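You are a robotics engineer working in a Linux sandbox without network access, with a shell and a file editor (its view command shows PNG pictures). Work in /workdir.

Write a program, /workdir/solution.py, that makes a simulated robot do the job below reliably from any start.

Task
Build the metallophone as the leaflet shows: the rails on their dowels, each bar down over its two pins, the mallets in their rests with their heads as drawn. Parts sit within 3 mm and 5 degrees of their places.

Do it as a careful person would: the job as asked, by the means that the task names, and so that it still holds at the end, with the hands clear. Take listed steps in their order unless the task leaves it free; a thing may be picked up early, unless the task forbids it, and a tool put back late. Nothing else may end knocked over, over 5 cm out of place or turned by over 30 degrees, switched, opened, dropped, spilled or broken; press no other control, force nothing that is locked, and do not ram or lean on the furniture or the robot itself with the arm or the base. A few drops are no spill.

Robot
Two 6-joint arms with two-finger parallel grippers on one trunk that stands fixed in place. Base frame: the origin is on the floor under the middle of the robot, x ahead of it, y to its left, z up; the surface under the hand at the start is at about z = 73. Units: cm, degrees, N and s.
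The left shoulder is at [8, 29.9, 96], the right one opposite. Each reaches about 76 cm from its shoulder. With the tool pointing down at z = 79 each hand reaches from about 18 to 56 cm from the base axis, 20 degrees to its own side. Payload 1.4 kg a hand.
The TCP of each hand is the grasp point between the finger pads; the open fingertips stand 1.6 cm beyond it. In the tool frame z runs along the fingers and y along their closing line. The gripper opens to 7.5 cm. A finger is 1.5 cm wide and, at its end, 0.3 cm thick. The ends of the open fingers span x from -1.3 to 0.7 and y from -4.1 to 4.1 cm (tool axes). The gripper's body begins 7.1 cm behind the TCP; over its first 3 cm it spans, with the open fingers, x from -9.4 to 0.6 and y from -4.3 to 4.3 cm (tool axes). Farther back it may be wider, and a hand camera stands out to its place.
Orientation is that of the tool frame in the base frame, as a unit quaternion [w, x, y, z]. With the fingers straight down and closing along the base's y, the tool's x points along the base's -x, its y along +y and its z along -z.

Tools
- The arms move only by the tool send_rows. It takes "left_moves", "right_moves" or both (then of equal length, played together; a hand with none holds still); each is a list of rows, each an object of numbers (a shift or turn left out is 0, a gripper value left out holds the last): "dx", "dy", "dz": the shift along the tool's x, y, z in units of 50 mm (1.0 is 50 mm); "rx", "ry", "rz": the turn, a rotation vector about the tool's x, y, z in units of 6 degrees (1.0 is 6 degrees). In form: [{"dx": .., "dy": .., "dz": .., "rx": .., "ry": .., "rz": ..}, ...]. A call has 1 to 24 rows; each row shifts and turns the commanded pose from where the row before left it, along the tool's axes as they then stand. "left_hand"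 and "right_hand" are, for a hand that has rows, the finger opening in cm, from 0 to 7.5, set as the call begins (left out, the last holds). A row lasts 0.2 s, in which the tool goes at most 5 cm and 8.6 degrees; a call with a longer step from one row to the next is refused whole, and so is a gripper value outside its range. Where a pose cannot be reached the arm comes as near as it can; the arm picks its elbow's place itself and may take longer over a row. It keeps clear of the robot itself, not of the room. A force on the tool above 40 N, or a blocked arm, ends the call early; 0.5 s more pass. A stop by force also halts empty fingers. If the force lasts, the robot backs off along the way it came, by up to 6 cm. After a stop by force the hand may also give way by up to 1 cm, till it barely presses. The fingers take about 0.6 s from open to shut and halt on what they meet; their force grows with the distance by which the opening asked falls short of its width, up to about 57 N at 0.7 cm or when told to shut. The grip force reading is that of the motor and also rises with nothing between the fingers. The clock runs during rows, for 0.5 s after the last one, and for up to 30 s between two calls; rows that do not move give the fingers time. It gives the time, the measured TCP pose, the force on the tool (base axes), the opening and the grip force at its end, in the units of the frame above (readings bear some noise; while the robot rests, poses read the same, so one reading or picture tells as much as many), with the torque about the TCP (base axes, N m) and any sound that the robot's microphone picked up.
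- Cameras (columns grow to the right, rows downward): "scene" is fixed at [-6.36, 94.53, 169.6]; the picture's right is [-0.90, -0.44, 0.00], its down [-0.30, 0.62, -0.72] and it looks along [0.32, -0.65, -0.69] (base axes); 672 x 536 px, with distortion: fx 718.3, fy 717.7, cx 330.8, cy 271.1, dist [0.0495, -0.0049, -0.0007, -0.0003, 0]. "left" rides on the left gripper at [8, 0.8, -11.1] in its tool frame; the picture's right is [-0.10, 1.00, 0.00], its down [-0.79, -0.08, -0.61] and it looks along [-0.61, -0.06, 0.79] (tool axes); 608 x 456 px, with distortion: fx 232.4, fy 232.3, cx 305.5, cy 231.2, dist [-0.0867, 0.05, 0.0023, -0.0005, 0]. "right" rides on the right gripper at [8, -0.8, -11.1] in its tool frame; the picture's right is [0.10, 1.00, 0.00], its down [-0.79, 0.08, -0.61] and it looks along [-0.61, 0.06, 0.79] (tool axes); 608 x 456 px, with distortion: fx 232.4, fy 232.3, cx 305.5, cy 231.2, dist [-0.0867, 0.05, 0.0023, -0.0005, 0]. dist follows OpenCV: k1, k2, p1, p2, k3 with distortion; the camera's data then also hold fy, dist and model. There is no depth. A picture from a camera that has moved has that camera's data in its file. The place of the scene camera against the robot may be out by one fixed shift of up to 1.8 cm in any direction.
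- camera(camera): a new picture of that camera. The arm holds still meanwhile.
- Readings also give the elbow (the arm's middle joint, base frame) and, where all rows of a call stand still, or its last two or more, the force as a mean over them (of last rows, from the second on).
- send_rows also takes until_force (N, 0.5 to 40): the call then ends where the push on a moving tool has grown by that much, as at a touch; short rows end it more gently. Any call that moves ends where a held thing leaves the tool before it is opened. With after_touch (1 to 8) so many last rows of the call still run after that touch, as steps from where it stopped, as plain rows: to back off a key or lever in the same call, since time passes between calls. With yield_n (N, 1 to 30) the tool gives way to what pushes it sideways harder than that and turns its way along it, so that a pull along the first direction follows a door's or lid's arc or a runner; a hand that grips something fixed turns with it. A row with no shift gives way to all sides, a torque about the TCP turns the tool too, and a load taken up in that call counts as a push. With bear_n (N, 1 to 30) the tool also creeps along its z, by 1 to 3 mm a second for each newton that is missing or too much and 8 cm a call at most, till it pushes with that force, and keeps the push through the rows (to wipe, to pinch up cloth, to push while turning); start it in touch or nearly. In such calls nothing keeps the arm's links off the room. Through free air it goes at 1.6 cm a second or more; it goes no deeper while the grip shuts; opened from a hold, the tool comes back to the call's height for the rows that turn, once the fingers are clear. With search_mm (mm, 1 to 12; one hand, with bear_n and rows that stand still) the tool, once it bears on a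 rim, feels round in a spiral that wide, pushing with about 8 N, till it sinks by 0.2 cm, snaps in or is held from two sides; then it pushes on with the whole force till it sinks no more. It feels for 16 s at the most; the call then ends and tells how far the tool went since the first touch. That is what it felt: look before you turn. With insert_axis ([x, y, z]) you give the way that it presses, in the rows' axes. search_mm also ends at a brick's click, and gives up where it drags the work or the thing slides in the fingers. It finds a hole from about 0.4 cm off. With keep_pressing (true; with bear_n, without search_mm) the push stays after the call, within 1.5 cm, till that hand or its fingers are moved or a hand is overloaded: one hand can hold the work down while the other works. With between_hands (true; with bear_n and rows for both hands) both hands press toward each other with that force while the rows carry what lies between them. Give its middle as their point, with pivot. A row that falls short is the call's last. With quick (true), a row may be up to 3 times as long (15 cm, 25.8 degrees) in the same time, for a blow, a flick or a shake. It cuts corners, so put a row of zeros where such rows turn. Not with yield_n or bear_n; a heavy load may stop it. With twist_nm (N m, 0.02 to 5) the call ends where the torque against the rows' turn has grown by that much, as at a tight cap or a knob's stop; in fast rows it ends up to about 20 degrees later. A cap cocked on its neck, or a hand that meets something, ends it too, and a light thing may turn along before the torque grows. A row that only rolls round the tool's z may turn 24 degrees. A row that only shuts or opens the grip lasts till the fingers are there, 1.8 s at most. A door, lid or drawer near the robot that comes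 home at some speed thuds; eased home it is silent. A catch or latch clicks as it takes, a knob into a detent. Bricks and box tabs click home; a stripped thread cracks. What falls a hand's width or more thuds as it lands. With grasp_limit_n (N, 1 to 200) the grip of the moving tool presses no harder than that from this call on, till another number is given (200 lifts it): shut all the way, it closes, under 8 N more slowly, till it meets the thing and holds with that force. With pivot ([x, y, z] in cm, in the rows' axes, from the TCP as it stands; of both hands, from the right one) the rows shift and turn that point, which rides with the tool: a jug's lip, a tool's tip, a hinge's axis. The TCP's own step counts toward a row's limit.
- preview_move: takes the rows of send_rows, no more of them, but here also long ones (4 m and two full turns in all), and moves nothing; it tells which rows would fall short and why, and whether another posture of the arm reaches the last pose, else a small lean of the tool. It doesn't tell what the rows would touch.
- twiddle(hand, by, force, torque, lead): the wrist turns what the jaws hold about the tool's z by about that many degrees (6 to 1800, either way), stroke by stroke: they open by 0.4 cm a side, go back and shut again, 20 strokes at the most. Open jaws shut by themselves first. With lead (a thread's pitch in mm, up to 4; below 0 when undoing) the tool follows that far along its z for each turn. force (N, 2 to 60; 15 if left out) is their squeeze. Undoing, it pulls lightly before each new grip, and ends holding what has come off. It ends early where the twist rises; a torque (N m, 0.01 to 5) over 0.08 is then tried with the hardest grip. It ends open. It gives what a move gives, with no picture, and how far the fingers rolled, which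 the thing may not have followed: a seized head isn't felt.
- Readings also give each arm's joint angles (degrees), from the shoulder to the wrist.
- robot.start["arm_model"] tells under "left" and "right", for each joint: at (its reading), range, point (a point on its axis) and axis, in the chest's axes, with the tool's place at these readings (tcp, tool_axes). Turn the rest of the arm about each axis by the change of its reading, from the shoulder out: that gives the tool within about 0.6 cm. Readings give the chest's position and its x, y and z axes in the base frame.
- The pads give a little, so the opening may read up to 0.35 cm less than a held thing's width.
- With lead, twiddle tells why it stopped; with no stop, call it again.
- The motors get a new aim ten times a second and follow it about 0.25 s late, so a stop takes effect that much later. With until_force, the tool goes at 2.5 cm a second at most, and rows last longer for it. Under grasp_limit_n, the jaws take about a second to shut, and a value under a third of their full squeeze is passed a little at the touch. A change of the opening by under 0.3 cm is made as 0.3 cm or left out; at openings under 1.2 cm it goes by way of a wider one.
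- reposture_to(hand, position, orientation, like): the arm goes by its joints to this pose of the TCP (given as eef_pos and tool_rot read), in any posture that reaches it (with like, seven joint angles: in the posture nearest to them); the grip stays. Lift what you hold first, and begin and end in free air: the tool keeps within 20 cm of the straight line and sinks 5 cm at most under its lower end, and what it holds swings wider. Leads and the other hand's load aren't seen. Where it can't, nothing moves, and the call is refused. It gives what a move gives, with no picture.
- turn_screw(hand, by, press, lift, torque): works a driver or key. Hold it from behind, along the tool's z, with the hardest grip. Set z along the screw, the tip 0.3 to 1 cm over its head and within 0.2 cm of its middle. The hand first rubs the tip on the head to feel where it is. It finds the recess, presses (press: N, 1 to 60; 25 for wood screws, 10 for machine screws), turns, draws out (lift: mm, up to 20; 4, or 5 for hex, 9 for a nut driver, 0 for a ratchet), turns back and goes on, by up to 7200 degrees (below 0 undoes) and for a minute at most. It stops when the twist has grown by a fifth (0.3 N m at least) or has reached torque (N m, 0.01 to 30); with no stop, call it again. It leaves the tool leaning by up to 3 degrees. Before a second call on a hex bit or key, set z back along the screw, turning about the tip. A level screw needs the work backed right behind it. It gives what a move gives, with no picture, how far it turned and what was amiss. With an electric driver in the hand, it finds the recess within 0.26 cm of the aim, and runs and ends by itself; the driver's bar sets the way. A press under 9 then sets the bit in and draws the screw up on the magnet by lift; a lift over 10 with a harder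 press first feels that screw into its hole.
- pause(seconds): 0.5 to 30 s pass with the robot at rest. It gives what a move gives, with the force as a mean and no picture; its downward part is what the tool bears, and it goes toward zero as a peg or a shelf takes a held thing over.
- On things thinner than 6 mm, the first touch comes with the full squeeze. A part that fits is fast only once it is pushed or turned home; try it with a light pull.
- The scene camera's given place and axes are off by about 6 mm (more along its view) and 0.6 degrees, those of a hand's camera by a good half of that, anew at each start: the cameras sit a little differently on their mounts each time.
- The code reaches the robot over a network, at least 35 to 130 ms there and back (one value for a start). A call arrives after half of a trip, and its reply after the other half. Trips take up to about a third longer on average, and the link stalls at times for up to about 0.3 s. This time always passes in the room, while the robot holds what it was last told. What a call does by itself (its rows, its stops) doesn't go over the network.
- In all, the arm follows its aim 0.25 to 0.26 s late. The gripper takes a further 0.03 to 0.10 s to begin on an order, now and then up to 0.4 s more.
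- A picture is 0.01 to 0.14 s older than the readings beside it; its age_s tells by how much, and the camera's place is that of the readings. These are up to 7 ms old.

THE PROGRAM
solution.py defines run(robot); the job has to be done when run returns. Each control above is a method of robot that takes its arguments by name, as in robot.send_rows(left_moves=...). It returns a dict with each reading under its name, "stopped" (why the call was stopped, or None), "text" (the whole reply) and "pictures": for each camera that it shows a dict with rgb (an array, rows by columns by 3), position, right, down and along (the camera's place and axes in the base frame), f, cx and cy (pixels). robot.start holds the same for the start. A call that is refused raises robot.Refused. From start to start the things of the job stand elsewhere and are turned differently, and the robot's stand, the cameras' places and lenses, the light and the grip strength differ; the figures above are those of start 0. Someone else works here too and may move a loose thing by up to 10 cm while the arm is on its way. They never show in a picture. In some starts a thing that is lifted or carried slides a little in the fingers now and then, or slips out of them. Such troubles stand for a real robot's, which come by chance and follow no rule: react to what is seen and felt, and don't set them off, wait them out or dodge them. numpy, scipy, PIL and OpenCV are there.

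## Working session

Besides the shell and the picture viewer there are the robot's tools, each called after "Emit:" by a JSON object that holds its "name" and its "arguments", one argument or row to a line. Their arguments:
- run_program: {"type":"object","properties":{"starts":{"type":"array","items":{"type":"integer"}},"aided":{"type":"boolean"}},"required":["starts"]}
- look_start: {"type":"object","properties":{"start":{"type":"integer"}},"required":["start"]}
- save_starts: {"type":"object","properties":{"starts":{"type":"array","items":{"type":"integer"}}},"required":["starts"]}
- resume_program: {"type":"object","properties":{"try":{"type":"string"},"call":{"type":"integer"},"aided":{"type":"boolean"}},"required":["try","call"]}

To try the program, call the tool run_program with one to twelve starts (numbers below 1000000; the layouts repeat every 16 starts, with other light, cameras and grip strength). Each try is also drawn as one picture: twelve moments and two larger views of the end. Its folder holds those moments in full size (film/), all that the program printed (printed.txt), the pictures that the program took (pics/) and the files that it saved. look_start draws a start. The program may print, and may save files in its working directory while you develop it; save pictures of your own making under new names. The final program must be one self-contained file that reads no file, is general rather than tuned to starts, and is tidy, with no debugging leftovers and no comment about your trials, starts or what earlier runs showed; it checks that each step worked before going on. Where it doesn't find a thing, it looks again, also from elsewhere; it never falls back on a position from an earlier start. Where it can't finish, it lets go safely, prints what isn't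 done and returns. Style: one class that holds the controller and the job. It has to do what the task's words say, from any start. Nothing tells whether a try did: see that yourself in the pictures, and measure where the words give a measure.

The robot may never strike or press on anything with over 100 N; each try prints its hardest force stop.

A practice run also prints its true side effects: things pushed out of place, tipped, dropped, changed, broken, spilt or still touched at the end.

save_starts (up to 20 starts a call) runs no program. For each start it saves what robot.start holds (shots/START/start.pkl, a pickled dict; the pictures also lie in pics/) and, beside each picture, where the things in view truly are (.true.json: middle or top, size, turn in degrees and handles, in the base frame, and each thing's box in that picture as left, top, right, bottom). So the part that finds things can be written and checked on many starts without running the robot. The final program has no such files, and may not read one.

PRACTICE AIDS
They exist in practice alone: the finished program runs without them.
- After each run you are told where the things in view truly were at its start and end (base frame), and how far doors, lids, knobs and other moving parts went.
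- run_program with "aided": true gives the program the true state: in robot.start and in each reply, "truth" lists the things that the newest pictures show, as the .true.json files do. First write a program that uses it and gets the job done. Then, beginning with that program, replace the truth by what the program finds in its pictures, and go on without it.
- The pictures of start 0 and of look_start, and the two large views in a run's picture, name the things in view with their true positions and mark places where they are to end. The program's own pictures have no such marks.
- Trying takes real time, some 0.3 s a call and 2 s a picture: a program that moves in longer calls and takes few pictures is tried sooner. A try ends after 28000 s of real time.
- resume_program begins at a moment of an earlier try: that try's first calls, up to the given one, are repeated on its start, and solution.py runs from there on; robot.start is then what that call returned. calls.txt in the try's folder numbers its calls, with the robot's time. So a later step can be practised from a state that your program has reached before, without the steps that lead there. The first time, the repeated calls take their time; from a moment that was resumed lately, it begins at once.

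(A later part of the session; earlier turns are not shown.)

Emit:
{"name": "run_program", "arguments": {
  "starts": [1200,1201,1202,1204,1206,1207,1208,1210,1211,1212,1213,1215]
}}

```text
start 1200: the program ran to its end; ended at 746 s after 389 calls; force stops 0; side effects: none; picture: runs/030_start1200/film.png
truly, at the start (base frame, cm): pin rail middle [28.7, 9.0, 75.3], turned -90.0 degrees; pin rail middle [23.5, 9.0, 75.3], turned -90.0 degrees; tone bar middle [39.4, -19.5, 75.3], turned 0.0 degrees; tone bar middle [44.8, 37.5, 75.3], turned 0.0 degrees; tone bar middle [50.2, -19.5, 75.3], turned 0.0 degrees; tone bar middle [34.0, 37.5, 75.3], turned 0.0 degrees; tone bar middle [34.0, -19.5, 75.3], turned 0.0 degrees; tone bar middle [50.2, 37.5, 75.3], turned 0.0 degrees; tone bar middle [44.8, -19.5, 75.3], turned 0.0 degrees; tone bar middle [39.4, 37.5, 75.3], turned 0.0 degrees; lesson mallet middle [25.4, 37.0, 75.4], turned 90.0 degrees; lesson mallet middle [25.4, -19.0, 75.4], turned -90.0 degrees; metallophone work board middle [36.5, 9.0, 74.4], turned -90.0 degrees; metallophone sound box middle [42.3, 9.0, 76.2], turned -90.0 degrees; metallophone leaflet middle [67.8, 15.8, 86.3], turned -96.0 degrees; orange record cloth middle [52.8, 61.3, 75.0], its own corners [[51.5, 60.5, 73.1], [45.5, 54.0, 73.6], [59.5, 55.0, 73.1], [57.0, 68.8, 73.1]], 29% lying open
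truly, at the end (base frame, cm): pin rail middle [48.7, 9.1, 78.7], turned -92.0 degrees; pin rail middle [42.4, 9.0, 78.7], turned -88.0 degrees; tone bar middle [45.5, 22.5, 79.1], turned -90.0 degrees; tone bar middle [45.6, 18.7, 79.1], turned -90.0 degrees; tone bar middle [45.6, 14.9, 79.1], turned -90.0 degrees; tone bar middle [45.6, 11.1, 79.1], turned -90.0 degrees; tone bar middle [45.5, 7.2, 79.1], turned -90.0 degrees; tone bar middle [45.6, 3.4, 79.1], turned -89.0 degrees; tone bar middle [45.5, -0.4, 79.1], turned -90.0 degrees; tone bar middle [45.7, -4.3, 79.1], turned -90.0 degrees; lesson mallet middle [37.3, 9.1, 76.2], turned 90.0 degrees; lesson mallet middle [34.5, 9.1, 76.2], turned -90.0 degrees; yellow choir t-shirt middle [53.0, -45.4, 76.3], its own corners (two of the hem, then the upper outer ends) [[46.4, -45.7, 73.1], [52.0, -45.9, 73.1], [55.8, -55.3, 73.1], [47.2, -37.6, 73.6]], the middle of its top edge [61.2, -46.0, 73.2], 20% lying open; metallophone work board middle [36.5, 9.0, 74.4], turned -90.0 degrees; orange record cloth middle [52.8, 61.3, 75.0], its own corners [[51.5, 60.5, 73.1], [45.5, 54.0, 73.6], [59.5, 55.0, 73.1], [57.0, 68.8, 73.1]], 29% lying open; metallophone sound box middle [42.3, 9.0, 76.2], turned -90.0 degrees
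The metallophone is built.

start 1201: the program ran to its end; ended at 747 s after 393 calls; force stops 0; side effects: none; picture: runs/030_start1201/film.png
truly, at the start (base frame, cm): pin rail middle [33.7, 4.0, 75.3], turned -90.0 degrees; pin rail middle [28.5, 4.0, 75.3], turned -90.0 degrees; tone bar middle [44.4, -24.5, 75.3], turned 0.0 degrees; tone bar middle [49.8, 32.5, 75.3], turned 0.0 degrees; tone bar middle [55.2, -24.5, 75.3], turned 0.0 degrees; tone bar middle [39.0, 32.5, 75.3], turned 0.0 degrees; tone bar middle [39.0, -24.5, 75.3], turned 0.0 degrees; tone bar middle [55.2, 32.5, 75.3], turned 0.0 degrees; tone bar middle [49.8, -24.5, 75.3], turned 0.0 degrees; tone bar middle [44.4, 32.5, 75.3], turned 0.0 degrees; lesson mallet middle [30.4, 32.0, 75.4], turned 90.0 degrees; lesson mallet middle [30.4, -24.0, 75.4], turned -90.0 degrees; metallophone work board middle [41.5, 4.0, 74.4], turned -90.0 degrees; metallophone sound box middle [47.3, 4.0, 76.2], turned -90.0 degrees
truly, at the end (base frame, cm): pin rail middle [53.7, 4.1, 78.7], turned -92.0 degrees; pin rail middle [47.3, 4.0, 78.7], turned -88.0 degrees; tone bar middle [50.4, 17.5, 79.1], turned -90.0 degrees; tone bar middle [50.5, 13.7, 79.1], turned -90.0 degrees; tone bar middle [50.6, 9.9, 79.1], turned -90.0 degrees; tone bar middle [50.6, 6.1, 79.1], turned -90.0 degrees; tone bar middle [50.4, 2.3, 79.1], turned -90.0 degrees; tone bar middle [50.6, -1.6, 79.1], turned -90.0 degrees; tone bar middle [50.4, -5.4, 79.1], turned -90.0 degrees; tone bar middle [50.5, -9.3, 79.1], turned -90.0 degrees; lesson mallet middle [42.4, 4.0, 76.2], turned 90.0 degrees; lesson mallet middle [39.5, 4.1, 76.2], turned -90.0 degrees; yellow choir t-shirt middle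 [58.0, -50.4, 76.3], its own corners (two of the hem, then the upper outer ends) [[51.4, -50.7, 73.1], [57.0, -50.9, 73.1], [60.8, -60.3, 73.1], [52.2, -42.6, 73.6]], the middle of its top edge [66.2, -51.0, 73.2], 20% lying open; orange record cloth middle [57.8, 56.3, 75.0], its own corners [[56.5, 55.5, 73.1], [50.5, 49.0, 73.6], [64.5, 50.0, 73.1], [62.0, 63.8, 73.1]], 29% lying open; workbench lamp switch middle [20.8, -65.2, 63.3], turned to 7.0 degrees (shut -7.0, open 7.0)
truly, parts that move: workbench lamp switch turns from -7 (shut) to 7 (open) degrees: 7 at the start, 7 to 7 on the way, 7 at the end
The metallophone is built.

start 1202: the program ran to its end; ended at 997 s after 480 calls; force stops 0; side effects: none; picture: runs/030_start1202/film.png
truly, at the start (base frame, cm): pin rail middle [43.7, 4.0, 75.3], turned -90.0 degrees; pin rail middle [38.5, 4.0, 75.3], turned -90.0 degrees; tone bar middle [54.4, -24.5, 75.3], turned 0.0 degrees; tone bar middle [59.8, 32.5, 75.3], turned 0.0 degrees; tone bar middle [65.2, -24.5, 75.3], turned 0.0 degrees; tone bar middle [49.0, 32.5, 75.3], turned 0.0 degrees; tone bar middle [49.0, -24.5, 75.3], turned 0.0 degrees; tone bar middle [65.2, 32.5, 75.3], turned 0.0 degrees; tone bar middle [59.8, -24.5, 75.3], turned 0.0 degrees; tone bar middle [54.4, 32.5, 75.3], turned 0.0 degrees; lesson mallet middle [40.4, 32.0, 75.4], turned 90.0 degrees; lesson mallet middle [40.4, -24.0, 75.4], turned -90.0 degrees; metallophone work board middle [51.5, 4.0, 74.4], turned -90.0 degrees; metallophone sound box middle [57.3, 4.0, 76.2], turned -90.0 degrees; workbench lamp switch middle [30.8, -65.2, 63.3], turned to 7.0 degrees (shut -7.0, open 7.0); yellow choir t-shirt middle [68.0, -50.4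, 76.3], its own corners (two of the hem, then the upper outer ends) [[61.4, -50.7, 73.1], [67.0, -50.9, 73.1], [70.8, -60.3, 73.1], [62.2, -42.6, 73.6]], the middle of its top edge [76.2, -51.0, 73.2], 20% lying open
truly, at the end (base frame, cm): pin rail middle [57.3, 4.0, 78.7], turned -88.0 degrees; pin rail middle [63.7, 4.0, 78.7], turned -93.0 degrees; tone bar middle [60.5, 17.5, 79.1], turned -90.0 degrees; tone bar middle [60.6, 13.6, 79.1], turned -90.0 degrees; tone bar middle [60.6, 9.9, 79.1], turned -90.0 degrees; tone bar middle [60.7, 6.0, 79.1], turned -90.0 degrees; tone bar middle [60.4, 2.2, 79.1], turned -90.0 degrees; tone bar middle [60.4, -1.6, 79.1], turned -90.0 degrees; tone bar middle [60.4, -5.5, 79.1], turned -90.0 degrees; tone bar middle [60.5, -9.3, 79.1], turned -90.0 degrees; lesson mallet middle [52.4, 4.1, 76.2], turned 90.0 degrees; lesson mallet middle [49.6, 4.2, 76.2], turned -90.0 degrees; workbench lamp switch middle [30.8, -65.2, 63.3], turned to 7.0 degrees (shut -7.0, open 7.0)
truly, parts that move: workbench lamp switch turns from -7 (shut) to 7 (open) degrees: 7 at the start, 7 to 7 on the way, 7 at the end
The metallophone is built.

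start 1204: the program ran to its end; ended at 832 s after 419 calls; force stops 0; side effects: none; picture: runs/030_start1204/film.png
truly, at the start (base frame, cm): pin rail middle [38.7, 4.0, 75.3], turned -90.0 degrees; pin rail middle [33.5, 4.0, 75.3], turned -90.0 degrees; tone bar middle [49.4, -24.5, 75.3], turned 0.0 degrees; tone bar middle [54.8, 32.5, 75.3], turned 0.0 degrees; tone bar middle [60.2, -24.5, 75.3], turned 0.0 degrees; tone bar middle [44.0, 32.5, 75.3], turned 0.0 degrees; tone bar middle [44.0, -24.5, 75.3], turned 0.0 degrees; tone bar middle [60.2, 32.5, 75.3], turned 0.0 degrees; tone bar middle [54.8, -24.5, 75.3], turned 0.0 degrees; tone bar middle [49.4, 32.5, 75.3], turned 0.0 degrees; lesson mallet middle [35.4, 32.0, 75.4], turned 90.0 degrees; lesson mallet middle [35.4, -24.0, 75.4], turned -90.0 degrees; metallophone work board middle [46.5, 4.0, 74.4], turned -90.0 degrees; metallophone sound box middle [52.3, 4.0, 76.2], turned -90.0 degrees
truly, at the end (base frame, cm): pin rail middle [58.7, 4.0, 78.7], turned -92.0 degrees; pin rail middle [52.4, 4.1, 78.7], turned -88.0 degrees; tone bar middle [55.6, 17.4, 79.1], turned -91.0 degrees; tone bar middle [55.7, 13.7, 79.1], turned -90.0 degrees; tone bar middle [55.6, 9.9, 79.1], turned -90.0 degrees; tone bar middle [55.7, 6.0, 79.1], turned -90.0 degrees; tone bar middle [55.6, 2.2, 79.1], turned -90.0 degrees; tone bar middle [55.6, -1.7, 79.1], turned -91.0 degrees; tone bar middle [55.6, -5.6, 79.1], turned -90.0 degrees; tone bar middle [55.7, -9.4, 79.1], turned -91.0 degrees; lesson mallet middle [47.4, 4.1, 76.2], turned 90.0 degrees; lesson mallet middle [44.6, 4.1, 76.2], turned -90.0 degrees; workbench lamp switch middle [25.8, -65.2, 63.3], turned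 to 7.0 degrees (shut -7.0, open 7.0); yellow choir t-shirt middle [63.0, -50.4, 76.3], its own corners (two of the hem, then the upper outer ends) [[56.4, -50.7, 73.1], [62.0, -50.9, 73.1], [65.8, -60.3, 73.1], [57.2, -42.6, 73.6]], the middle of its top edge [71.2, -51.0, 73.2], 20% lying open
truly, parts that move: workbench lamp switch turns from -7 (shut) to 7 (open) degrees: 7 at the start, 7 to 7 on the way, 7 at the end
The metallophone is built.

start 1206: the program ran to its end; ended at 865 s after 400 calls; force stops 0; side effects: none; picture: runs/030_start1206/film.png
truly, at the start (base frame, cm): pin rail middle [38.7, -1.0, 75.3], turned -90.0 degrees; pin rail middle [33.5, -1.0, 75.3], turned -90.0 degrees; tone bar middle [49.4, -29.5, 75.3], turned 0.0 degrees; tone bar middle [54.8, 27.5, 75.3], turned 0.0 degrees; tone bar middle [60.2, -29.5, 75.3], turned 0.0 degrees; tone bar middle [44.0, 27.5, 75.3], turned 0.0 degrees; tone bar middle [44.0, -29.5, 75.3], turned 0.0 degrees; tone bar middle [60.2, 27.5, 75.3], turned 0.0 degrees; tone bar middle [54.8, -29.5, 75.3], turned 0.0 degrees; tone bar middle [49.4, 27.5, 75.3], turned 0.0 degrees; lesson mallet middle [35.4, 27.0, 75.4], turned 90.0 degrees; lesson mallet middle [35.4, -29.0, 75.4], turned -90.0 degrees; metallophone work board middle [46.5, -1.0, 74.4], turned -90.0 degrees; metallophone sound box middle [52.3, -1.0, 76.2], turned -90.0 degrees
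truly, at the end (base frame, cm): pin rail middle [58.7, -1.0, 78.7], turned -92.0 degrees; pin rail middle [52.4, -0.9, 78.7], turned -88.0 degrees; tone bar middle [55.7, 12.5, 79.1], turned -90.0 degrees; tone bar middle [55.7, 8.6, 79.1], turned -90.0 degrees; tone bar middle [55.7, 4.9, 79.1], turned -90.0 degrees; tone bar middle [55.7, 0.9, 79.1], turned -90.0 degrees; tone bar middle [55.5, -2.9, 79.1], turned -90.0 degrees; tone bar middle [55.5, -6.6, 79.1], turned -89.0 degrees; tone bar middle [55.5, -10.5, 79.1], turned -90.0 degrees; tone bar middle [55.4, -14.3, 79.1], turned -90.0 degrees; lesson mallet middle [47.4, -0.9, 76.2], turned 90.0 degrees; lesson mallet middle [44.6, -0.9, 76.2], turned -90.0 degrees; orange record cloth middle [62.8, 51.3, 75.0], its own corners [[61.5, 50.5, 73.1], [55.5, 44.0, 73.6], [69.5, 45.0, 73.1], [67.0, 58.8, 73.1]], 29% lying open
The metallophone is built.

start 1207: the program ran to its end; ended at 711 s after 378 calls; force stops 0; side effects: none; picture: runs/030_start1207/film.png
truly, at the start (base frame, cm): pin rail middle [28.7, -6.0, 75.3], turned -90.0 degrees; pin rail middle [23.5, -6.0, 75.3], turned -90.0 degrees; tone bar middle [39.4, -34.5, 75.3], turned 0.0 degrees; tone bar middle [44.8, 22.5, 75.3], turned 0.0 degrees; tone bar middle [50.2, -34.5, 75.3], turned 0.0 degrees; tone bar middle [34.0, 22.5, 75.3], turned 0.0 degrees; tone bar middle [34.0, -34.5, 75.3], turned 0.0 degrees; tone bar middle [50.2, 22.5, 75.3], turned 0.0 degrees; tone bar middle [44.8, -34.5, 75.3], turned 0.0 degrees; tone bar middle [39.4, 22.5, 75.3], turned 0.0 degrees; lesson mallet middle [25.4, 22.0, 75.4], turned 90.0 degrees; lesson mallet middle [25.4, -34.0, 75.4], turned -90.0 degrees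; metallophone work board middle [36.5, -6.0, 74.4], turned -90.0 degrees; metallophone sound box middle [42.3, -6.0, 76.2], turned -90.0 degrees; metallophone leaflet middle [66.5, 7.0, 86.3], turned -88.0 degrees; orange record cloth middle [52.8, 46.3, 75.0], its own corners [[51.5, 45.5, 73.1], [45.5, 39.0, 73.6], [59.5, 40.0, 73.1], [57.0, 53.8, 73.1]], 29% lying open
truly, at the end (base frame, cm): pin rail middle [48.7, -6.0, 78.7], turned -92.0 degrees; pin rail middle [42.3, -6.0, 78.7], turned -87.0 degrees; tone bar middle [45.5, 7.5, 79.1], turned -90.0 degrees; tone bar middle [45.5, 3.7, 79.1], turned -90.0 degrees; tone bar middle [45.4, -0.1, 79.1], turned -90.0 degrees; tone bar middle [45.6, -4.0, 79.1], turned -90.0 degrees; tone bar middle [45.4, -7.9, 79.1], turned -90.0 degrees; tone bar middle [45.6, -11.7, 79.1], turned -90.0 degrees; tone bar middle [45.6, -15.5, 79.1], turned -89.0 degrees; tone bar middle [45.4, -19.4, 79.1], turned -90.0 degrees; lesson mallet middle [37.4, -5.9, 76.2], turned 90.0 degrees; lesson mallet middle [34.5, -6.0, 76.2], turned -90.0 degrees; orange record cloth middle [52.8, 46.3, 75.0], its own corners [[51.5, 45.5, 73.1], [45.5, 39.0, 73.6], [59.5, 40.0, 73.1], [57.0, 53.8, 73.1]], 29% lying open; yellow choir t-shirt middle [53.0, -60.4, 76.3], its own corners (two of the hem, then the upper outer ends) [[46.4, -60.7, 73.1], [52.0, -60.9, 73.1], [55.8, -70.3, 73.1], [47.2, -52.6, 73.6]], the middle of its top edge [61.2, -61.0, 73.2], 20% lying open; metallophone work board middle [36.5, -6.0, 74.4], turned -90.0 degrees; metallophone sound box middle [42.3, -6.0, 76.2], turned -90.0 degrees
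The metallophone is built.

start 1208: the program ran to its end; ended at 797 s after 388 calls; force stops 0; side effects: none; picture: runs/030_start1208/film.png
truly, at the start (base frame, cm): pin rail middle [38.7, -11.0, 75.3], turned -90.0 degrees; pin rail middle [33.5, -11.0, 75.3], turned -90.0 degrees; tone bar middle [49.4, -39.5, 75.3], turned 0.0 degrees; tone bar middle [54.8, 17.5, 75.3], turned 0.0 degrees; tone bar middle [60.2, -39.5, 75.3], turned 0.0 degrees; tone bar middle [44.0, 17.5, 75.3], turned 0.0 degrees; tone bar middle [44.0, -39.5, 75.3], turned 0.0 degrees; tone bar middle [60.2, 17.5, 75.3], turned 0.0 degrees; tone bar middle [54.8, -39.5, 75.3], turned 0.0 degrees; tone bar middle [49.4, 17.5, 75.3], turned 0.0 degrees; lesson mallet middle [35.4, 17.0, 75.4], turned 90.0 degrees; lesson mallet middle [35.4, -39.0, 75.4], turned -90.0 degrees; metallophone work board middle [46.5, -11.0, 74.4], turned -90.0 degrees; metallophone sound box middle [52.3, -11.0, 76.2], turned -90.0 degrees; orange record cloth middle [62.8, 41.3, 75.0], its own corners [[61.5, 40.5, 73.1], [55.5, 34.0, 73.6], [69.5, 35.0, 73.1], [67.0, 48.8, 73.1]], 29% lying open
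truly, at the end (base frame, cm): pin rail middle [58.7, -11.0, 78.7], turned -92.0 degrees; pin rail middle [52.3, -11.0, 78.7], turned -87.0 degrees; tone bar middle [55.5, 2.5, 79.1], turned -90.0 degrees; tone bar middle [55.5, -1.3, 79.1], turned -90.0 degrees; tone bar middle [55.6, -5.1, 79.1], turned -90.0 degrees; tone bar middle [55.5, -9.0, 79.1], turned -90.0 degrees; tone bar middle [55.6, -12.7, 79.1], turned -90.0 degrees; tone bar middle [55.5, -16.7, 79.1], turned -90.0 degrees; tone bar middle [55.6, -20.5, 79.1], turned -90.0 degrees; tone bar middle [55.5, -24.4, 79.1], turned -90.0 degrees; lesson mallet middle [47.4, -11.0, 76.2], turned 90.0 degrees; lesson mallet middle [44.5, -11.0, 76.2], turned -90.0 degrees; metallophone work board middle [46.5, -11.0, 74.4], turned -90.0 degrees; orange record cloth middle [62.8, 41.3, 75.0], its own corners [[61.5, 40.5, 73.1], [55.5, 34.0, 73.6], [69.5, 35.0, 73.1], [67.0, 48.8, 73.1]], 29% lying open
The metallophone is built.

start 1210: the program ran to its end; ended at 721 s after 397 calls; force stops 0; side effects: none; picture: runs/030_start1210/film.png
truly, at the start (base frame, cm): pin rail middle [28.7, 4.0, 75.3], turned -90.0 degrees; pin rail middle [23.5, 4.0, 75.3], turned -90.0 degrees; tone bar middle [39.4, -24.5, 75.3], turned 0.0 degrees; tone bar middle [44.8, 32.5, 75.3], turned 0.0 degrees; tone bar middle [50.2, -24.5, 75.3], turned 0.0 degrees; tone bar middle [34.0, 32.5, 75.3], turned 0.0 degrees; tone bar middle [34.0, -24.5, 75.3], turned 0.0 degrees; tone bar middle [50.2, 32.5, 75.3], turned 0.0 degrees; tone bar middle [44.8, -24.5, 75.3], turned 0.0 degrees; tone bar middle [39.4, 32.5, 75.3], turned 0.0 degrees; lesson mallet middle [25.4, 32.0, 75.4], turned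 90.0 degrees; lesson mallet middle [25.4, -24.0, 75.4], turned -90.0 degrees; metallophone work board middle [36.5, 4.0, 74.4], turned -90.0 degrees; metallophone sound box middle [42.3, 4.0, 76.2], turned -90.0 degrees; metallophone leaflet middle [67.7, 13.2, 86.3], turned -83.0 degrees; orange record cloth middle [52.8, 56.3, 75.0], its own corners [[51.5, 55.5, 73.1], [45.5, 49.0, 73.6], [59.5, 50.0, 73.1], [57.0, 63.8, 73.1]], 29% lying open
truly, at the end (base frame, cm): pin rail middle [42.3, 4.1, 78.7], turned -88.0 degrees; pin rail middle [48.6, 4.1, 78.7], turned -92.0 degrees; tone bar middle [45.4, 17.4, 79.1], turned -90.0 degrees; tone bar middle [45.5, 13.7, 79.1], turned -91.0 degrees; tone bar middle [45.5, 9.9, 79.1], turned -90.0 degrees; tone bar middle [45.5, 6.1, 79.1], turned -91.0 degrees; tone bar middle [45.6, 2.3, 79.1], turned -91.0 degrees; tone bar middle [45.6, -1.7, 79.1], turned -91.0 degrees; tone bar middle [45.5, -5.5, 79.1], turned -91.0 degrees; tone bar middle [45.5, -9.3, 79.1], turned -91.0 degrees; lesson mallet middle [37.2, 4.1, 76.2], turned 90.0 degrees; lesson mallet middle [34.6, 4.1, 76.2], turned -90.0 degrees; yellow choir t-shirt middle [53.0, -50.4, 76.3], its own corners (two of the hem, then the upper outer ends) [[46.4, -50.7, 73.1], [52.0, -50.9, 73.1], [55.8, -60.3, 73.1], [47.2, -42.6, 73.6]], the middle of its top edge [61.2, -51.0, 73.2], 20% lying open; orange record cloth middle [52.8, 56.3, 75.0], its own corners [[51.5, 55.5, 73.1], [45.5, 49.0, 73.6], [59.5, 50.0, 73.1], [57.0, 63.8, 73.1]], 29% lying open; metallophone work board middle [36.5, 4.0, 74.4], turned -90.0 degrees
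The metallophone is built.

start 1211: the program ran to its end; ended at 718 s after 370 calls; force stops 0; side effects: none; picture: runs/030_start1211/film.png
truly, at the start (base frame, cm): pin rail middle [28.7, 9.0, 75.3], turned -90.0 degrees; pin rail middle [23.5, 9.0, 75.3], turned -90.0 degrees; tone bar middle [39.4, -19.5, 75.3], turned 0.0 degrees; tone bar middle [44.8, 37.5, 75.3], turned 0.0 degrees; tone bar middle [50.2, -19.5, 75.3], turned 0.0 degrees; tone bar middle [34.0, 37.5, 75.3], turned 0.0 degrees; tone bar middle [34.0, -19.5, 75.3], turned 0.0 degrees; tone bar middle [50.2, 37.5, 75.3], turned 0.0 degrees; tone bar middle [44.8, -19.5, 75.3], turned 0.0 degrees; tone bar middle [39.4, 37.5, 75.3], turned 0.0 degrees; lesson mallet middle [25.4, 37.0, 75.4], turned 90.0 degrees; lesson mallet middle [25.4, -19.0, 75.4], turned -90.0 degrees; metallophone work board middle [36.5, 9.0, 74.4], turned -90.0 degrees; metallophone sound box middle [42.3, 9.0, 76.2], turned -90.0 degrees; orange record cloth middle [52.8, 61.3, 75.0], its own corners [[51.5, 60.5, 73.1], [45.5, 54.0, 73.6], [59.5, 55.0, 73.1], [57.0, 68.8, 73.1]], 29% lying open; metallophone leaflet middle [67.9, 12.3, 86.3], turned -90.0 degrees
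truly, at the end (base frame, cm): pin rail middle [48.7, 9.0, 78.7], turned -92.0 degrees; pin rail middle [42.3, 9.0, 78.7], turned -88.0 degrees; tone bar middle [45.4, 22.5, 79.1], turned -90.0 degrees; tone bar middle [45.6, 18.7, 79.1], turned -90.0 degrees; tone bar middle [45.6, 14.9, 79.1], turned -90.0 degrees; tone bar middle [45.5, 11.0, 79.1], turned -90.0 degrees; tone bar middle [45.5, 7.1, 79.1], turned -90.0 degrees; tone bar middle [45.6, 3.3, 79.1], turned -90.0 degrees; tone bar middle [45.5, -0.6, 79.1], turned -90.0 degrees; tone bar middle [45.6, -4.4, 79.1], turned -90.0 degrees; lesson mallet middle [37.4, 9.0, 76.2], turned 90.0 degrees; lesson mallet middle [34.5, 9.1, 76.2], turned -90.0 degrees; yellow choir t-shirt middle [53.0, -45.4, 76.3], its own corners (two of the hem, then the upper outer ends) [[46.4, -45.7, 73.1], [52.0, -45.9, 73.1], [55.8, -55.3, 73.1], [47.2, -37.6, 73.6]], the middle of its top edge [61.2, -46.0, 73.2], 20% lying open; metallophone work board middle [36.5, 9.0, 74.4], turned -90.0 degrees; orange record cloth middle [52.8, 61.3, 75.0], its own corners [[51.5, 60.5, 73.1], [45.5, 54.0, 73.6], [59.5, 55.0, 73.1], [57.0, 68.8, 73.1]], 29% lying open; metallophone sound box middle [42.3, 9.0, 76.2], turned -90.0 degrees
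The metallophone is built.

start 1212: the program ran to its end; ended at 645 s after 353 calls; force stops 0; side effects: none; picture: runs/030_start1212/film.png
truly, at the start (base frame, cm): pin rail middle [28.7, 4.0, 75.3], turned -90.0 degrees; pin rail middle [23.5, 4.0, 75.3], turned -90.0 degrees; tone bar middle [39.4, -24.5, 75.3], turned 0.0 degrees; tone bar middle [44.8, 32.5, 75.3], turned 0.0 degrees; tone bar middle [50.2, -24.5, 75.3], turned 0.0 degrees; tone bar middle [34.0, 32.5, 75.3], turned 0.0 degrees; tone bar middle [34.0, -24.5, 75.3], turned 0.0 degrees; tone bar middle [50.2, 32.5, 75.3], turned 0.0 degrees; tone bar middle [44.8, -24.5, 75.3], turned 0.0 degrees; tone bar middle [39.4, 32.5, 75.3], turned 0.0 degrees; lesson mallet middle [25.4, 32.0, 75.4], turned 90.0 degrees; lesson mallet middle [25.4, -24.0, 75.4], turned -90.0 degrees; metallophone work board middle [36.5, 4.0, 74.4], turned -90.0 degrees; metallophone sound box middle [42.3, 4.0, 76.2], turned -90.0 degrees; metallophone leaflet middle [70.8, 11.7, 86.3], turned -103.0 degrees; orange record cloth middle [52.8, 56.3, 75.0], its own corners [[51.5, 55.5, 73.1], [45.5, 49.1, 73.6], [59.5, 50.0, 73.1], [57.0, 63.8, 73.1]], 29% lying open
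truly, at the end (base frame, cm): pin rail middle [42.3, 4.1, 78.7], turned -87.0 degrees; pin rail middle [48.7, 4.1, 78.7], turned 88.0 degrees; tone bar middle [45.5, 17.5, 79.1], turned -90.0 degrees; tone bar middle [45.6, 13.7, 79.1], turned -90.0 degrees; tone bar middle [45.6, 9.9, 79.1], turned -90.0 degrees; tone bar middle [45.5, 6.1, 79.1], turned -90.0 degrees; tone bar middle [45.5, 2.2, 79.1], turned -90.0 degrees; tone bar middle [45.6, -1.7, 79.1], turned -90.0 degrees; tone bar middle [45.5, -5.5, 79.1], turned -90.0 degrees; tone bar middle [45.6, -9.4, 79.1], turned -90.0 degrees; lesson mallet middle [37.4, 4.0, 76.2], turned 90.0 degrees; lesson mallet middle [34.5, 4.0, 76.2], turned -90.0 degrees; yellow choir t-shirt middle [53.0, -50.4, 76.3], its own corners (two of the hem, then the upper outer ends) [[46.4, -50.7, 73.1], [52.1, -50.9, 73.1], [55.8, -60.2, 73.1], [47.3, -42.6, 73.6]], the middle of its top edge [61.2, -51.0, 73.2], 20% lying open; orange record cloth middle [52.8, 56.3, 75.0], its own corners [[51.5, 55.5, 73.1], [45.5, 49.1, 73.6], [59.5, 50.0, 73.1], [57.0, 63.8, 73.1]], 29% lying open; metallophone work board middle [36.5, 4.0, 74.4], turned -90.0 degrees
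The metallophone is built.

start 1213: the program ran to its end; ended at 718 s after 374 calls; force stops 0; side effects: none; picture: runs/030_start1213/film.png
truly, at the start (base frame, cm): pin rail middle [33.7, 9.0, 75.3], turned -90.0 degrees; pin rail middle [28.5, 9.0, 75.3], turned -90.0 degrees; tone bar middle [44.4, -19.5, 75.3], turned 0.0 degrees; tone bar middle [49.8, 37.5, 75.3], turned 0.0 degrees; tone bar middle [55.2, -19.5, 75.3], turned 0.0 degrees; tone bar middle [39.0, 37.5, 75.3], turned 0.0 degrees; tone bar middle [39.0, -19.5, 75.3], turned 0.0 degrees; tone bar middle [55.2, 37.5, 75.3], turned 0.0 degrees; tone bar middle [49.8, -19.5, 75.3], turned 0.0 degrees; tone bar middle [44.4, 37.5, 75.3], turned 0.0 degrees; lesson mallet middle [30.4, 37.0, 75.4], turned 90.0 degrees; lesson mallet middle [30.4, -19.0, 75.4], turned -90.0 degrees; yellow choir t-shirt middle [58.0, -45.4, 76.3], its own corners (two of the hem, then the upper outer ends) [[51.4, -45.7, 73.1], [57.0, -45.9, 73.1], [60.8, -55.3, 73.1], [52.2, -37.6, 73.6]], the middle of its top edge [66.2, -46.0, 73.2], 20% lying open; metallophone work board middle [41.5, 9.0, 74.4], turned -90.0 degrees; metallophone sound box middle [47.3, 9.0, 76.2], turned -90.0 degrees
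truly, at the end (base frame, cm): pin rail middle [53.6, 9.1, 78.7], turned -92.0 degrees; pin rail middle [47.3, 9.0, 78.7], turned -88.0 degrees; tone bar middle [50.3, 22.5, 79.1], turned -90.0 degrees; tone bar middle [50.5, 18.6, 79.1], turned -89.0 degrees; tone bar middle [50.5, 14.8, 79.1], turned -89.0 degrees; tone bar middle [50.5, 11.0, 79.1], turned -89.0 degrees; tone bar middle [50.5, 7.2, 79.1], turned -89.0 degrees; tone bar middle [50.6, 3.2, 79.1], turned -89.0 degrees; tone bar middle [50.5, -0.5, 79.1], turned -89.0 degrees; tone bar middle [50.6, -4.4, 79.1], turned -89.0 degrees; lesson mallet middle [42.3, 9.1, 76.2], turned 90.0 degrees; lesson mallet middle [39.5, 9.1, 76.2], turned -90.0 degrees; yellow choir t-shirt middle [58.0, -45.4, 76.3], its own corners (two of the hem, then the upper outer ends) [[51.4, -45.7, 73.1], [57.0, -45.9, 73.1], [60.8, -55.3, 73.1], [52.2, -37.6, 73.6]], the middle of its top edge [66.2, -46.0, 73.2], 20% lying open; workbench lamp switch middle [20.8, -60.2, 63.3], turned to 7.0 degrees (shut -7.0, open 7.0); metallophone work board middle [41.5, 9.0, 74.4], turned -90.0 degrees; metallophone sound box middle [47.3, 9.0, 76.2], turned -90.0 degrees
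truly, parts that move: workbench lamp switch turns from -7 (shut) to 7 (open) degrees: 7 at the start, 7 to 7 on the way, 7 at the end
The metallophone is built.

start 1215: the program ran to its end; ended at 789 s after 398 calls; force stops 0; side effects: none; picture: runs/030_start1215/film.png
truly, at the start (base frame, cm): pin rail middle [23.7, -1.0, 75.3], turned -90.0 degrees; pin rail middle [18.5, -1.0, 75.3], turned -90.0 degrees; tone bar middle [34.4, -29.5, 75.3], turned 0.0 degrees; tone bar middle [39.8, 27.5, 75.3], turned 0.0 degrees; tone bar middle [45.2, -29.5, 75.3], turned 0.0 degrees; tone bar middle [29.0, 27.5, 75.3], turned 0.0 degrees; tone bar middle [29.0, -29.5, 75.3], turned 0.0 degrees; tone bar middle [45.2, 27.5, 75.3], turned 0.0 degrees; tone bar middle [39.8, -29.5, 75.3], turned 0.0 degrees; tone bar middle [34.4, 27.5, 75.3], turned 0.0 degrees; lesson mallet middle [20.4, 27.0, 75.4], turned 90.0 degrees; lesson mallet middle [20.4, -29.0, 75.4], turned -90.0 degrees; metallophone work board middle [31.5, -1.0, 74.4], turned -90.0 degrees; metallophone sound box middle [37.3, -1.0, 76.2], turned -90.0 degrees; metallophone leaflet middle [64.1, -11.0, 86.3], turned -96.0 degrees
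truly, at the end (base frame, cm): pin rail middle [43.7, -0.9, 78.7], turned -93.0 degrees; pin rail middle [37.3, -1.0, 78.7], turned -88.0 degrees; tone bar middle [40.5, 12.5, 79.1], turned -90.0 degrees; tone bar middle [40.6, 8.7, 79.1], turned -90.0 degrees; tone bar middle [40.5, 4.9, 79.1], turned -90.0 degrees; tone bar middle [40.5, 1.1, 79.1], turned -90.0 degrees; tone bar middle [40.5, -2.9, 79.1], turned -89.0 degrees; tone bar middle [40.6, -6.7, 79.1], turned -89.0 degrees; tone bar middle [40.5, -10.5, 79.1], turned -90.0 degrees; tone bar middle [40.5, -14.4, 79.1], turned -90.0 degrees; lesson mallet middle [32.3, -0.9, 76.2], turned 90.0 degrees; lesson mallet middle [29.5, -1.0, 76.2], turned -90.0 degrees; orange record cloth middle [47.8, 51.3, 75.0], its own corners [[46.5, 50.5, 73.1], [40.5, 44.0, 73.6], [54.5, 45.0, 73.1], [52.0, 58.8, 73.1]], 29% lying open; yellow choir t-shirt middle [48.0, -55.4, 76.3], its own corners (two of the hem, then the upper outer ends) [[41.4, -55.7, 73.1], [47.0, -55.9, 73.1], [50.8, -65.3, 73.1], [42.2, -47.6, 73.6]], the middle of its top edge [56.2, -56.0, 73.2], 20% lying open
The metallophone is built.
```

```bash
cd /workdir && ls runs/030_start1212 && head -c 700 runs/030_start1212/calls.txt; echo; for d in runs/030_*; do echo "$d left-tool:$(grep -c 'left the tool' $d/calls.txt) stopped:$(grep -ci 'stopped' $d/calls.txt) thud:$(grep -ci 'thud' $d/calls.txt)"; done; echo; for s in 99 105; do grep -ciE 'left the tool|stopped' runs/029_start$s/calls.txt; done; ls runs/030_start1212/pics | tail -4; ls runs/030_start1212/film
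cat > dev/measure030.py <<'E'
import numpy as np
T = {
1200:((36.5,9),"48.7 9.1 42.4 9.0|45.5 22.5 45.6 18.7 45.6 14.9 45.6 11.1 45.5 7.2 45.6 3.4 45.5 -0.4 45.7 -4.3|37.3 9.1 34.5 9.1"),
1201:((41.5,4),"53.7 4.1 47.3 4.0|50.4 17.5 50.5 13.7 50.6 9.9 50.6 6.1 50.4 2.3 50.6 -1.6 50.4 -5.4 50.5 -9.3|42.4 4.0 39.5 4.1"),
1202:((51.5,4),"63.7 4.0 57.3 4.0|60.5 17.5 60.6 13.6 60.6 9.9 60.7 6.0 60.4 2.2 60.4 -1.6 60.4 -5.5 60.5 -9.3|52.4 4.1 49.6 4.2"),
1204:((46.5,4),"58.7 4.0 52.4 4.1|55.6 17.4 55.7 13.7 55.6 9.9 55.7 6.0 55.6 2.2 55.6 -1.7 55.6 -5.6 55.7 -9.4|47.4 4.1 44.6 4.1"),
1206:((46.5,-1),"58.7 -1.0 52.4 -0.9|55.7 12.5 55.7 8.6 55.7 4.9 55.7 0.9 55.5 -2.9 55.5 -6.6 55.5 -10.5 55.4 -14.3|47.4 -0.9 44.6 -0.9"),
1207:((36.5,-6),"48.7 -6.0 42.3 -6.0|45.5 7.5 45.5 3.7 45.4 -0.1 45.6 -4.0 45.4 -7.9 45.6 -11.7 45.6 -15.5 45.4 -19.4|37.4 -5.9 34.5 -6.0"),
1208:((46.5,-11),"58.7 -11.0 52.3 -11.0|55.5 2.5 55.5 -1.3 55.6 -5.1 55.5 -9.0 55.6 -12.7 55.5 -16.7 55.6 -20.5 55.5 -24.4|47.4 -11.0 44.5 -11.0"),
1210:((36.5,4),"48.6 4.1 42.3 4.1|45.4 17.4 45.5 13.7 45.5 9.9 45.5 6.1 45.6 2.3 45.6 -1.7 45.5 -5.5 45.5 -9.3|37.2 4.1 34.6 4.1"),
1211:((36.5,9),"48.7 9.0 42.3 9.0|45.4 22.5 45.6 18.7 45.6 14.9 45.5 11.0 45.5 7.1 45.6 3.3 45.5 -0.6 45.6 -4.4|37.4 9.0 34.5 9.1"),
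1212:((36.5,4),"48.7 4.1 42.3 4.1|45.5 17.5 45.6 13.7 45.6 9.9 45.5 6.1 45.5 2.2 45.6 -1.7 45.5 -5.5 45.6 -9.4|37.4 4.0 34.5 4.0"),
1213:((41.5,9),"53.6 9.1 47.3 9.0|50.3 22.5 50.5 18.6 50.5 14.8 50.5 11.0 50.5 7.2 50.6 3.2 50.5 -0.5 50.6 -4.4|42.3 9.1 39.5 9.1"),
1215:((31.5,-1),"43.7 -0.9 37.3 -1.0|40.5 12.5 40.6 8.7 40.5 4.9 40.5 1.1 40.5 -2.9 40.6 -6.7 40.5 -10.5 40.5 -14.4|32.3 -0.9 29.5 -1.0"),
}
goal = np.array([(12.2,0),(5.8,0)]+[(9.0,(3.5-i)*3.854) for i in range(8)]+[(0.8,0),(-2,0)])
for s,(c,t) in T.items():
    p = np.array(t.replace('|',' ').split(),float).reshape(-1,2)-c
    d = 10*np.linalg.norm(p-goal,axis=1)
    print(s,'worst mm: rails %.1f bars %.1f mallets %.1f'%(d[:2].max(),d[2:10].max(),d[10:].max()))
E
python dev/measure030.py; md5sum solution.py
```

```text
calls.txt
film
film.png
pics
printed.txt
solution.py
1 1.8 s send_rows
2 4.1 s send_rows
3 4.2 s camera
4 8.1 s send_rows
5 10.4 s send_rows
6 10.5 s camera
7 13.9 s send_rows
8 13.9 s camera
9 17.3 s send_rows
10 21.1 s send_rows
11 21.1 s camera
12 24.4 s send_rows
13 24.4 s camera
14 51.7 s send_rows
15 56.1 s send_rows
16 56.1 s camera
17 58.8 s send_rows
18 58.9 s camera
19 61.5 s send_rows
20 63.5 s send_rows
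21 65.0 s send_rows
22 67.0 s send_rows
23 67.1 s camera
24 70.9 s send_rows
25 70.9 s camera
26 73.7 s send_rows
27 73.8 s camera
28 76.7 s send_rows
29 76.7 s camera
30 79.6 s send_rows
31 79.6 s camera
32 82.3 s send_rows
33 82.3 s camera
34 84.5 s send_rows
35 84.6 s camera
36 86.9 s send_rows
37 88.8 s send_rows
38 88.9 s camer
runs/030_start1200 left-tool:0 stopped:0 thud:0
runs/030_start1201 left-tool:0 stopped:0 thud:0
runs/030_start1202 left-tool:0 stopped:0 thud:0
runs/030_start1204 left-tool:0 stopped:0 thud:0
runs/030_start1206 left-tool:0 stopped:0 thud:0
runs/030_start1207 left-tool:0 stopped:0 thud:0
runs/030_start1208 left-tool:0 stopped:0 thud:0
runs/030_start1210 left-tool:0 stopped:0 thud:0
runs/030_start1211 left-tool:0 stopped:0 thud:0
runs/030_start1212 left-tool:0 stopped:0 thud:0
runs/030_start1213 left-tool:0 stopped:0 thud:0
runs/030_start1215 left-tool:0 stopped:0 thud:0

0
0
392_left.json
392_left.png
396_right.json
396_right.png
00_0s.png
01_52s.png
02_77s.png
03_102s.png
04_130s.png
05_166s.png
06_221s.png
07_278s.png
08_346s.png
09_432s.png
10_539s.png
11_645s.png
1200 worst mm: rails 1.0 bars 2.8 mallets 1.0
1201 worst mm: rails 1.0 bars 2.6 mallets 1.0
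1202 worst mm: rails 0.0 bars 2.1 mallets 2.2
1204 worst mm: rails 1.4 bars 2.2 mallets 1.4
1206 worst mm: rails 1.4 bars 2.3 mallets 1.4
1207 worst mm: rails 0.0 bars 1.7 mallets 1.4
1208 worst mm: rails 0.0 bars 2.5 mallets 1.0
1210 worst mm: rails 1.4 bars 2.5 mallets 1.4
1211 worst mm: rails 0.0 bars 1.6 mallets 1.0
1212 worst mm: rails 1.0 bars 1.7 mallets 1.0
1213 worst mm: rails 1.4 bars 2.0 mallets 1.0
1215 worst mm: rails 1.0 bars 1.7 mallets 1.0
14986cb56d1ff0fc9af731614ceb2512  solution.py
```

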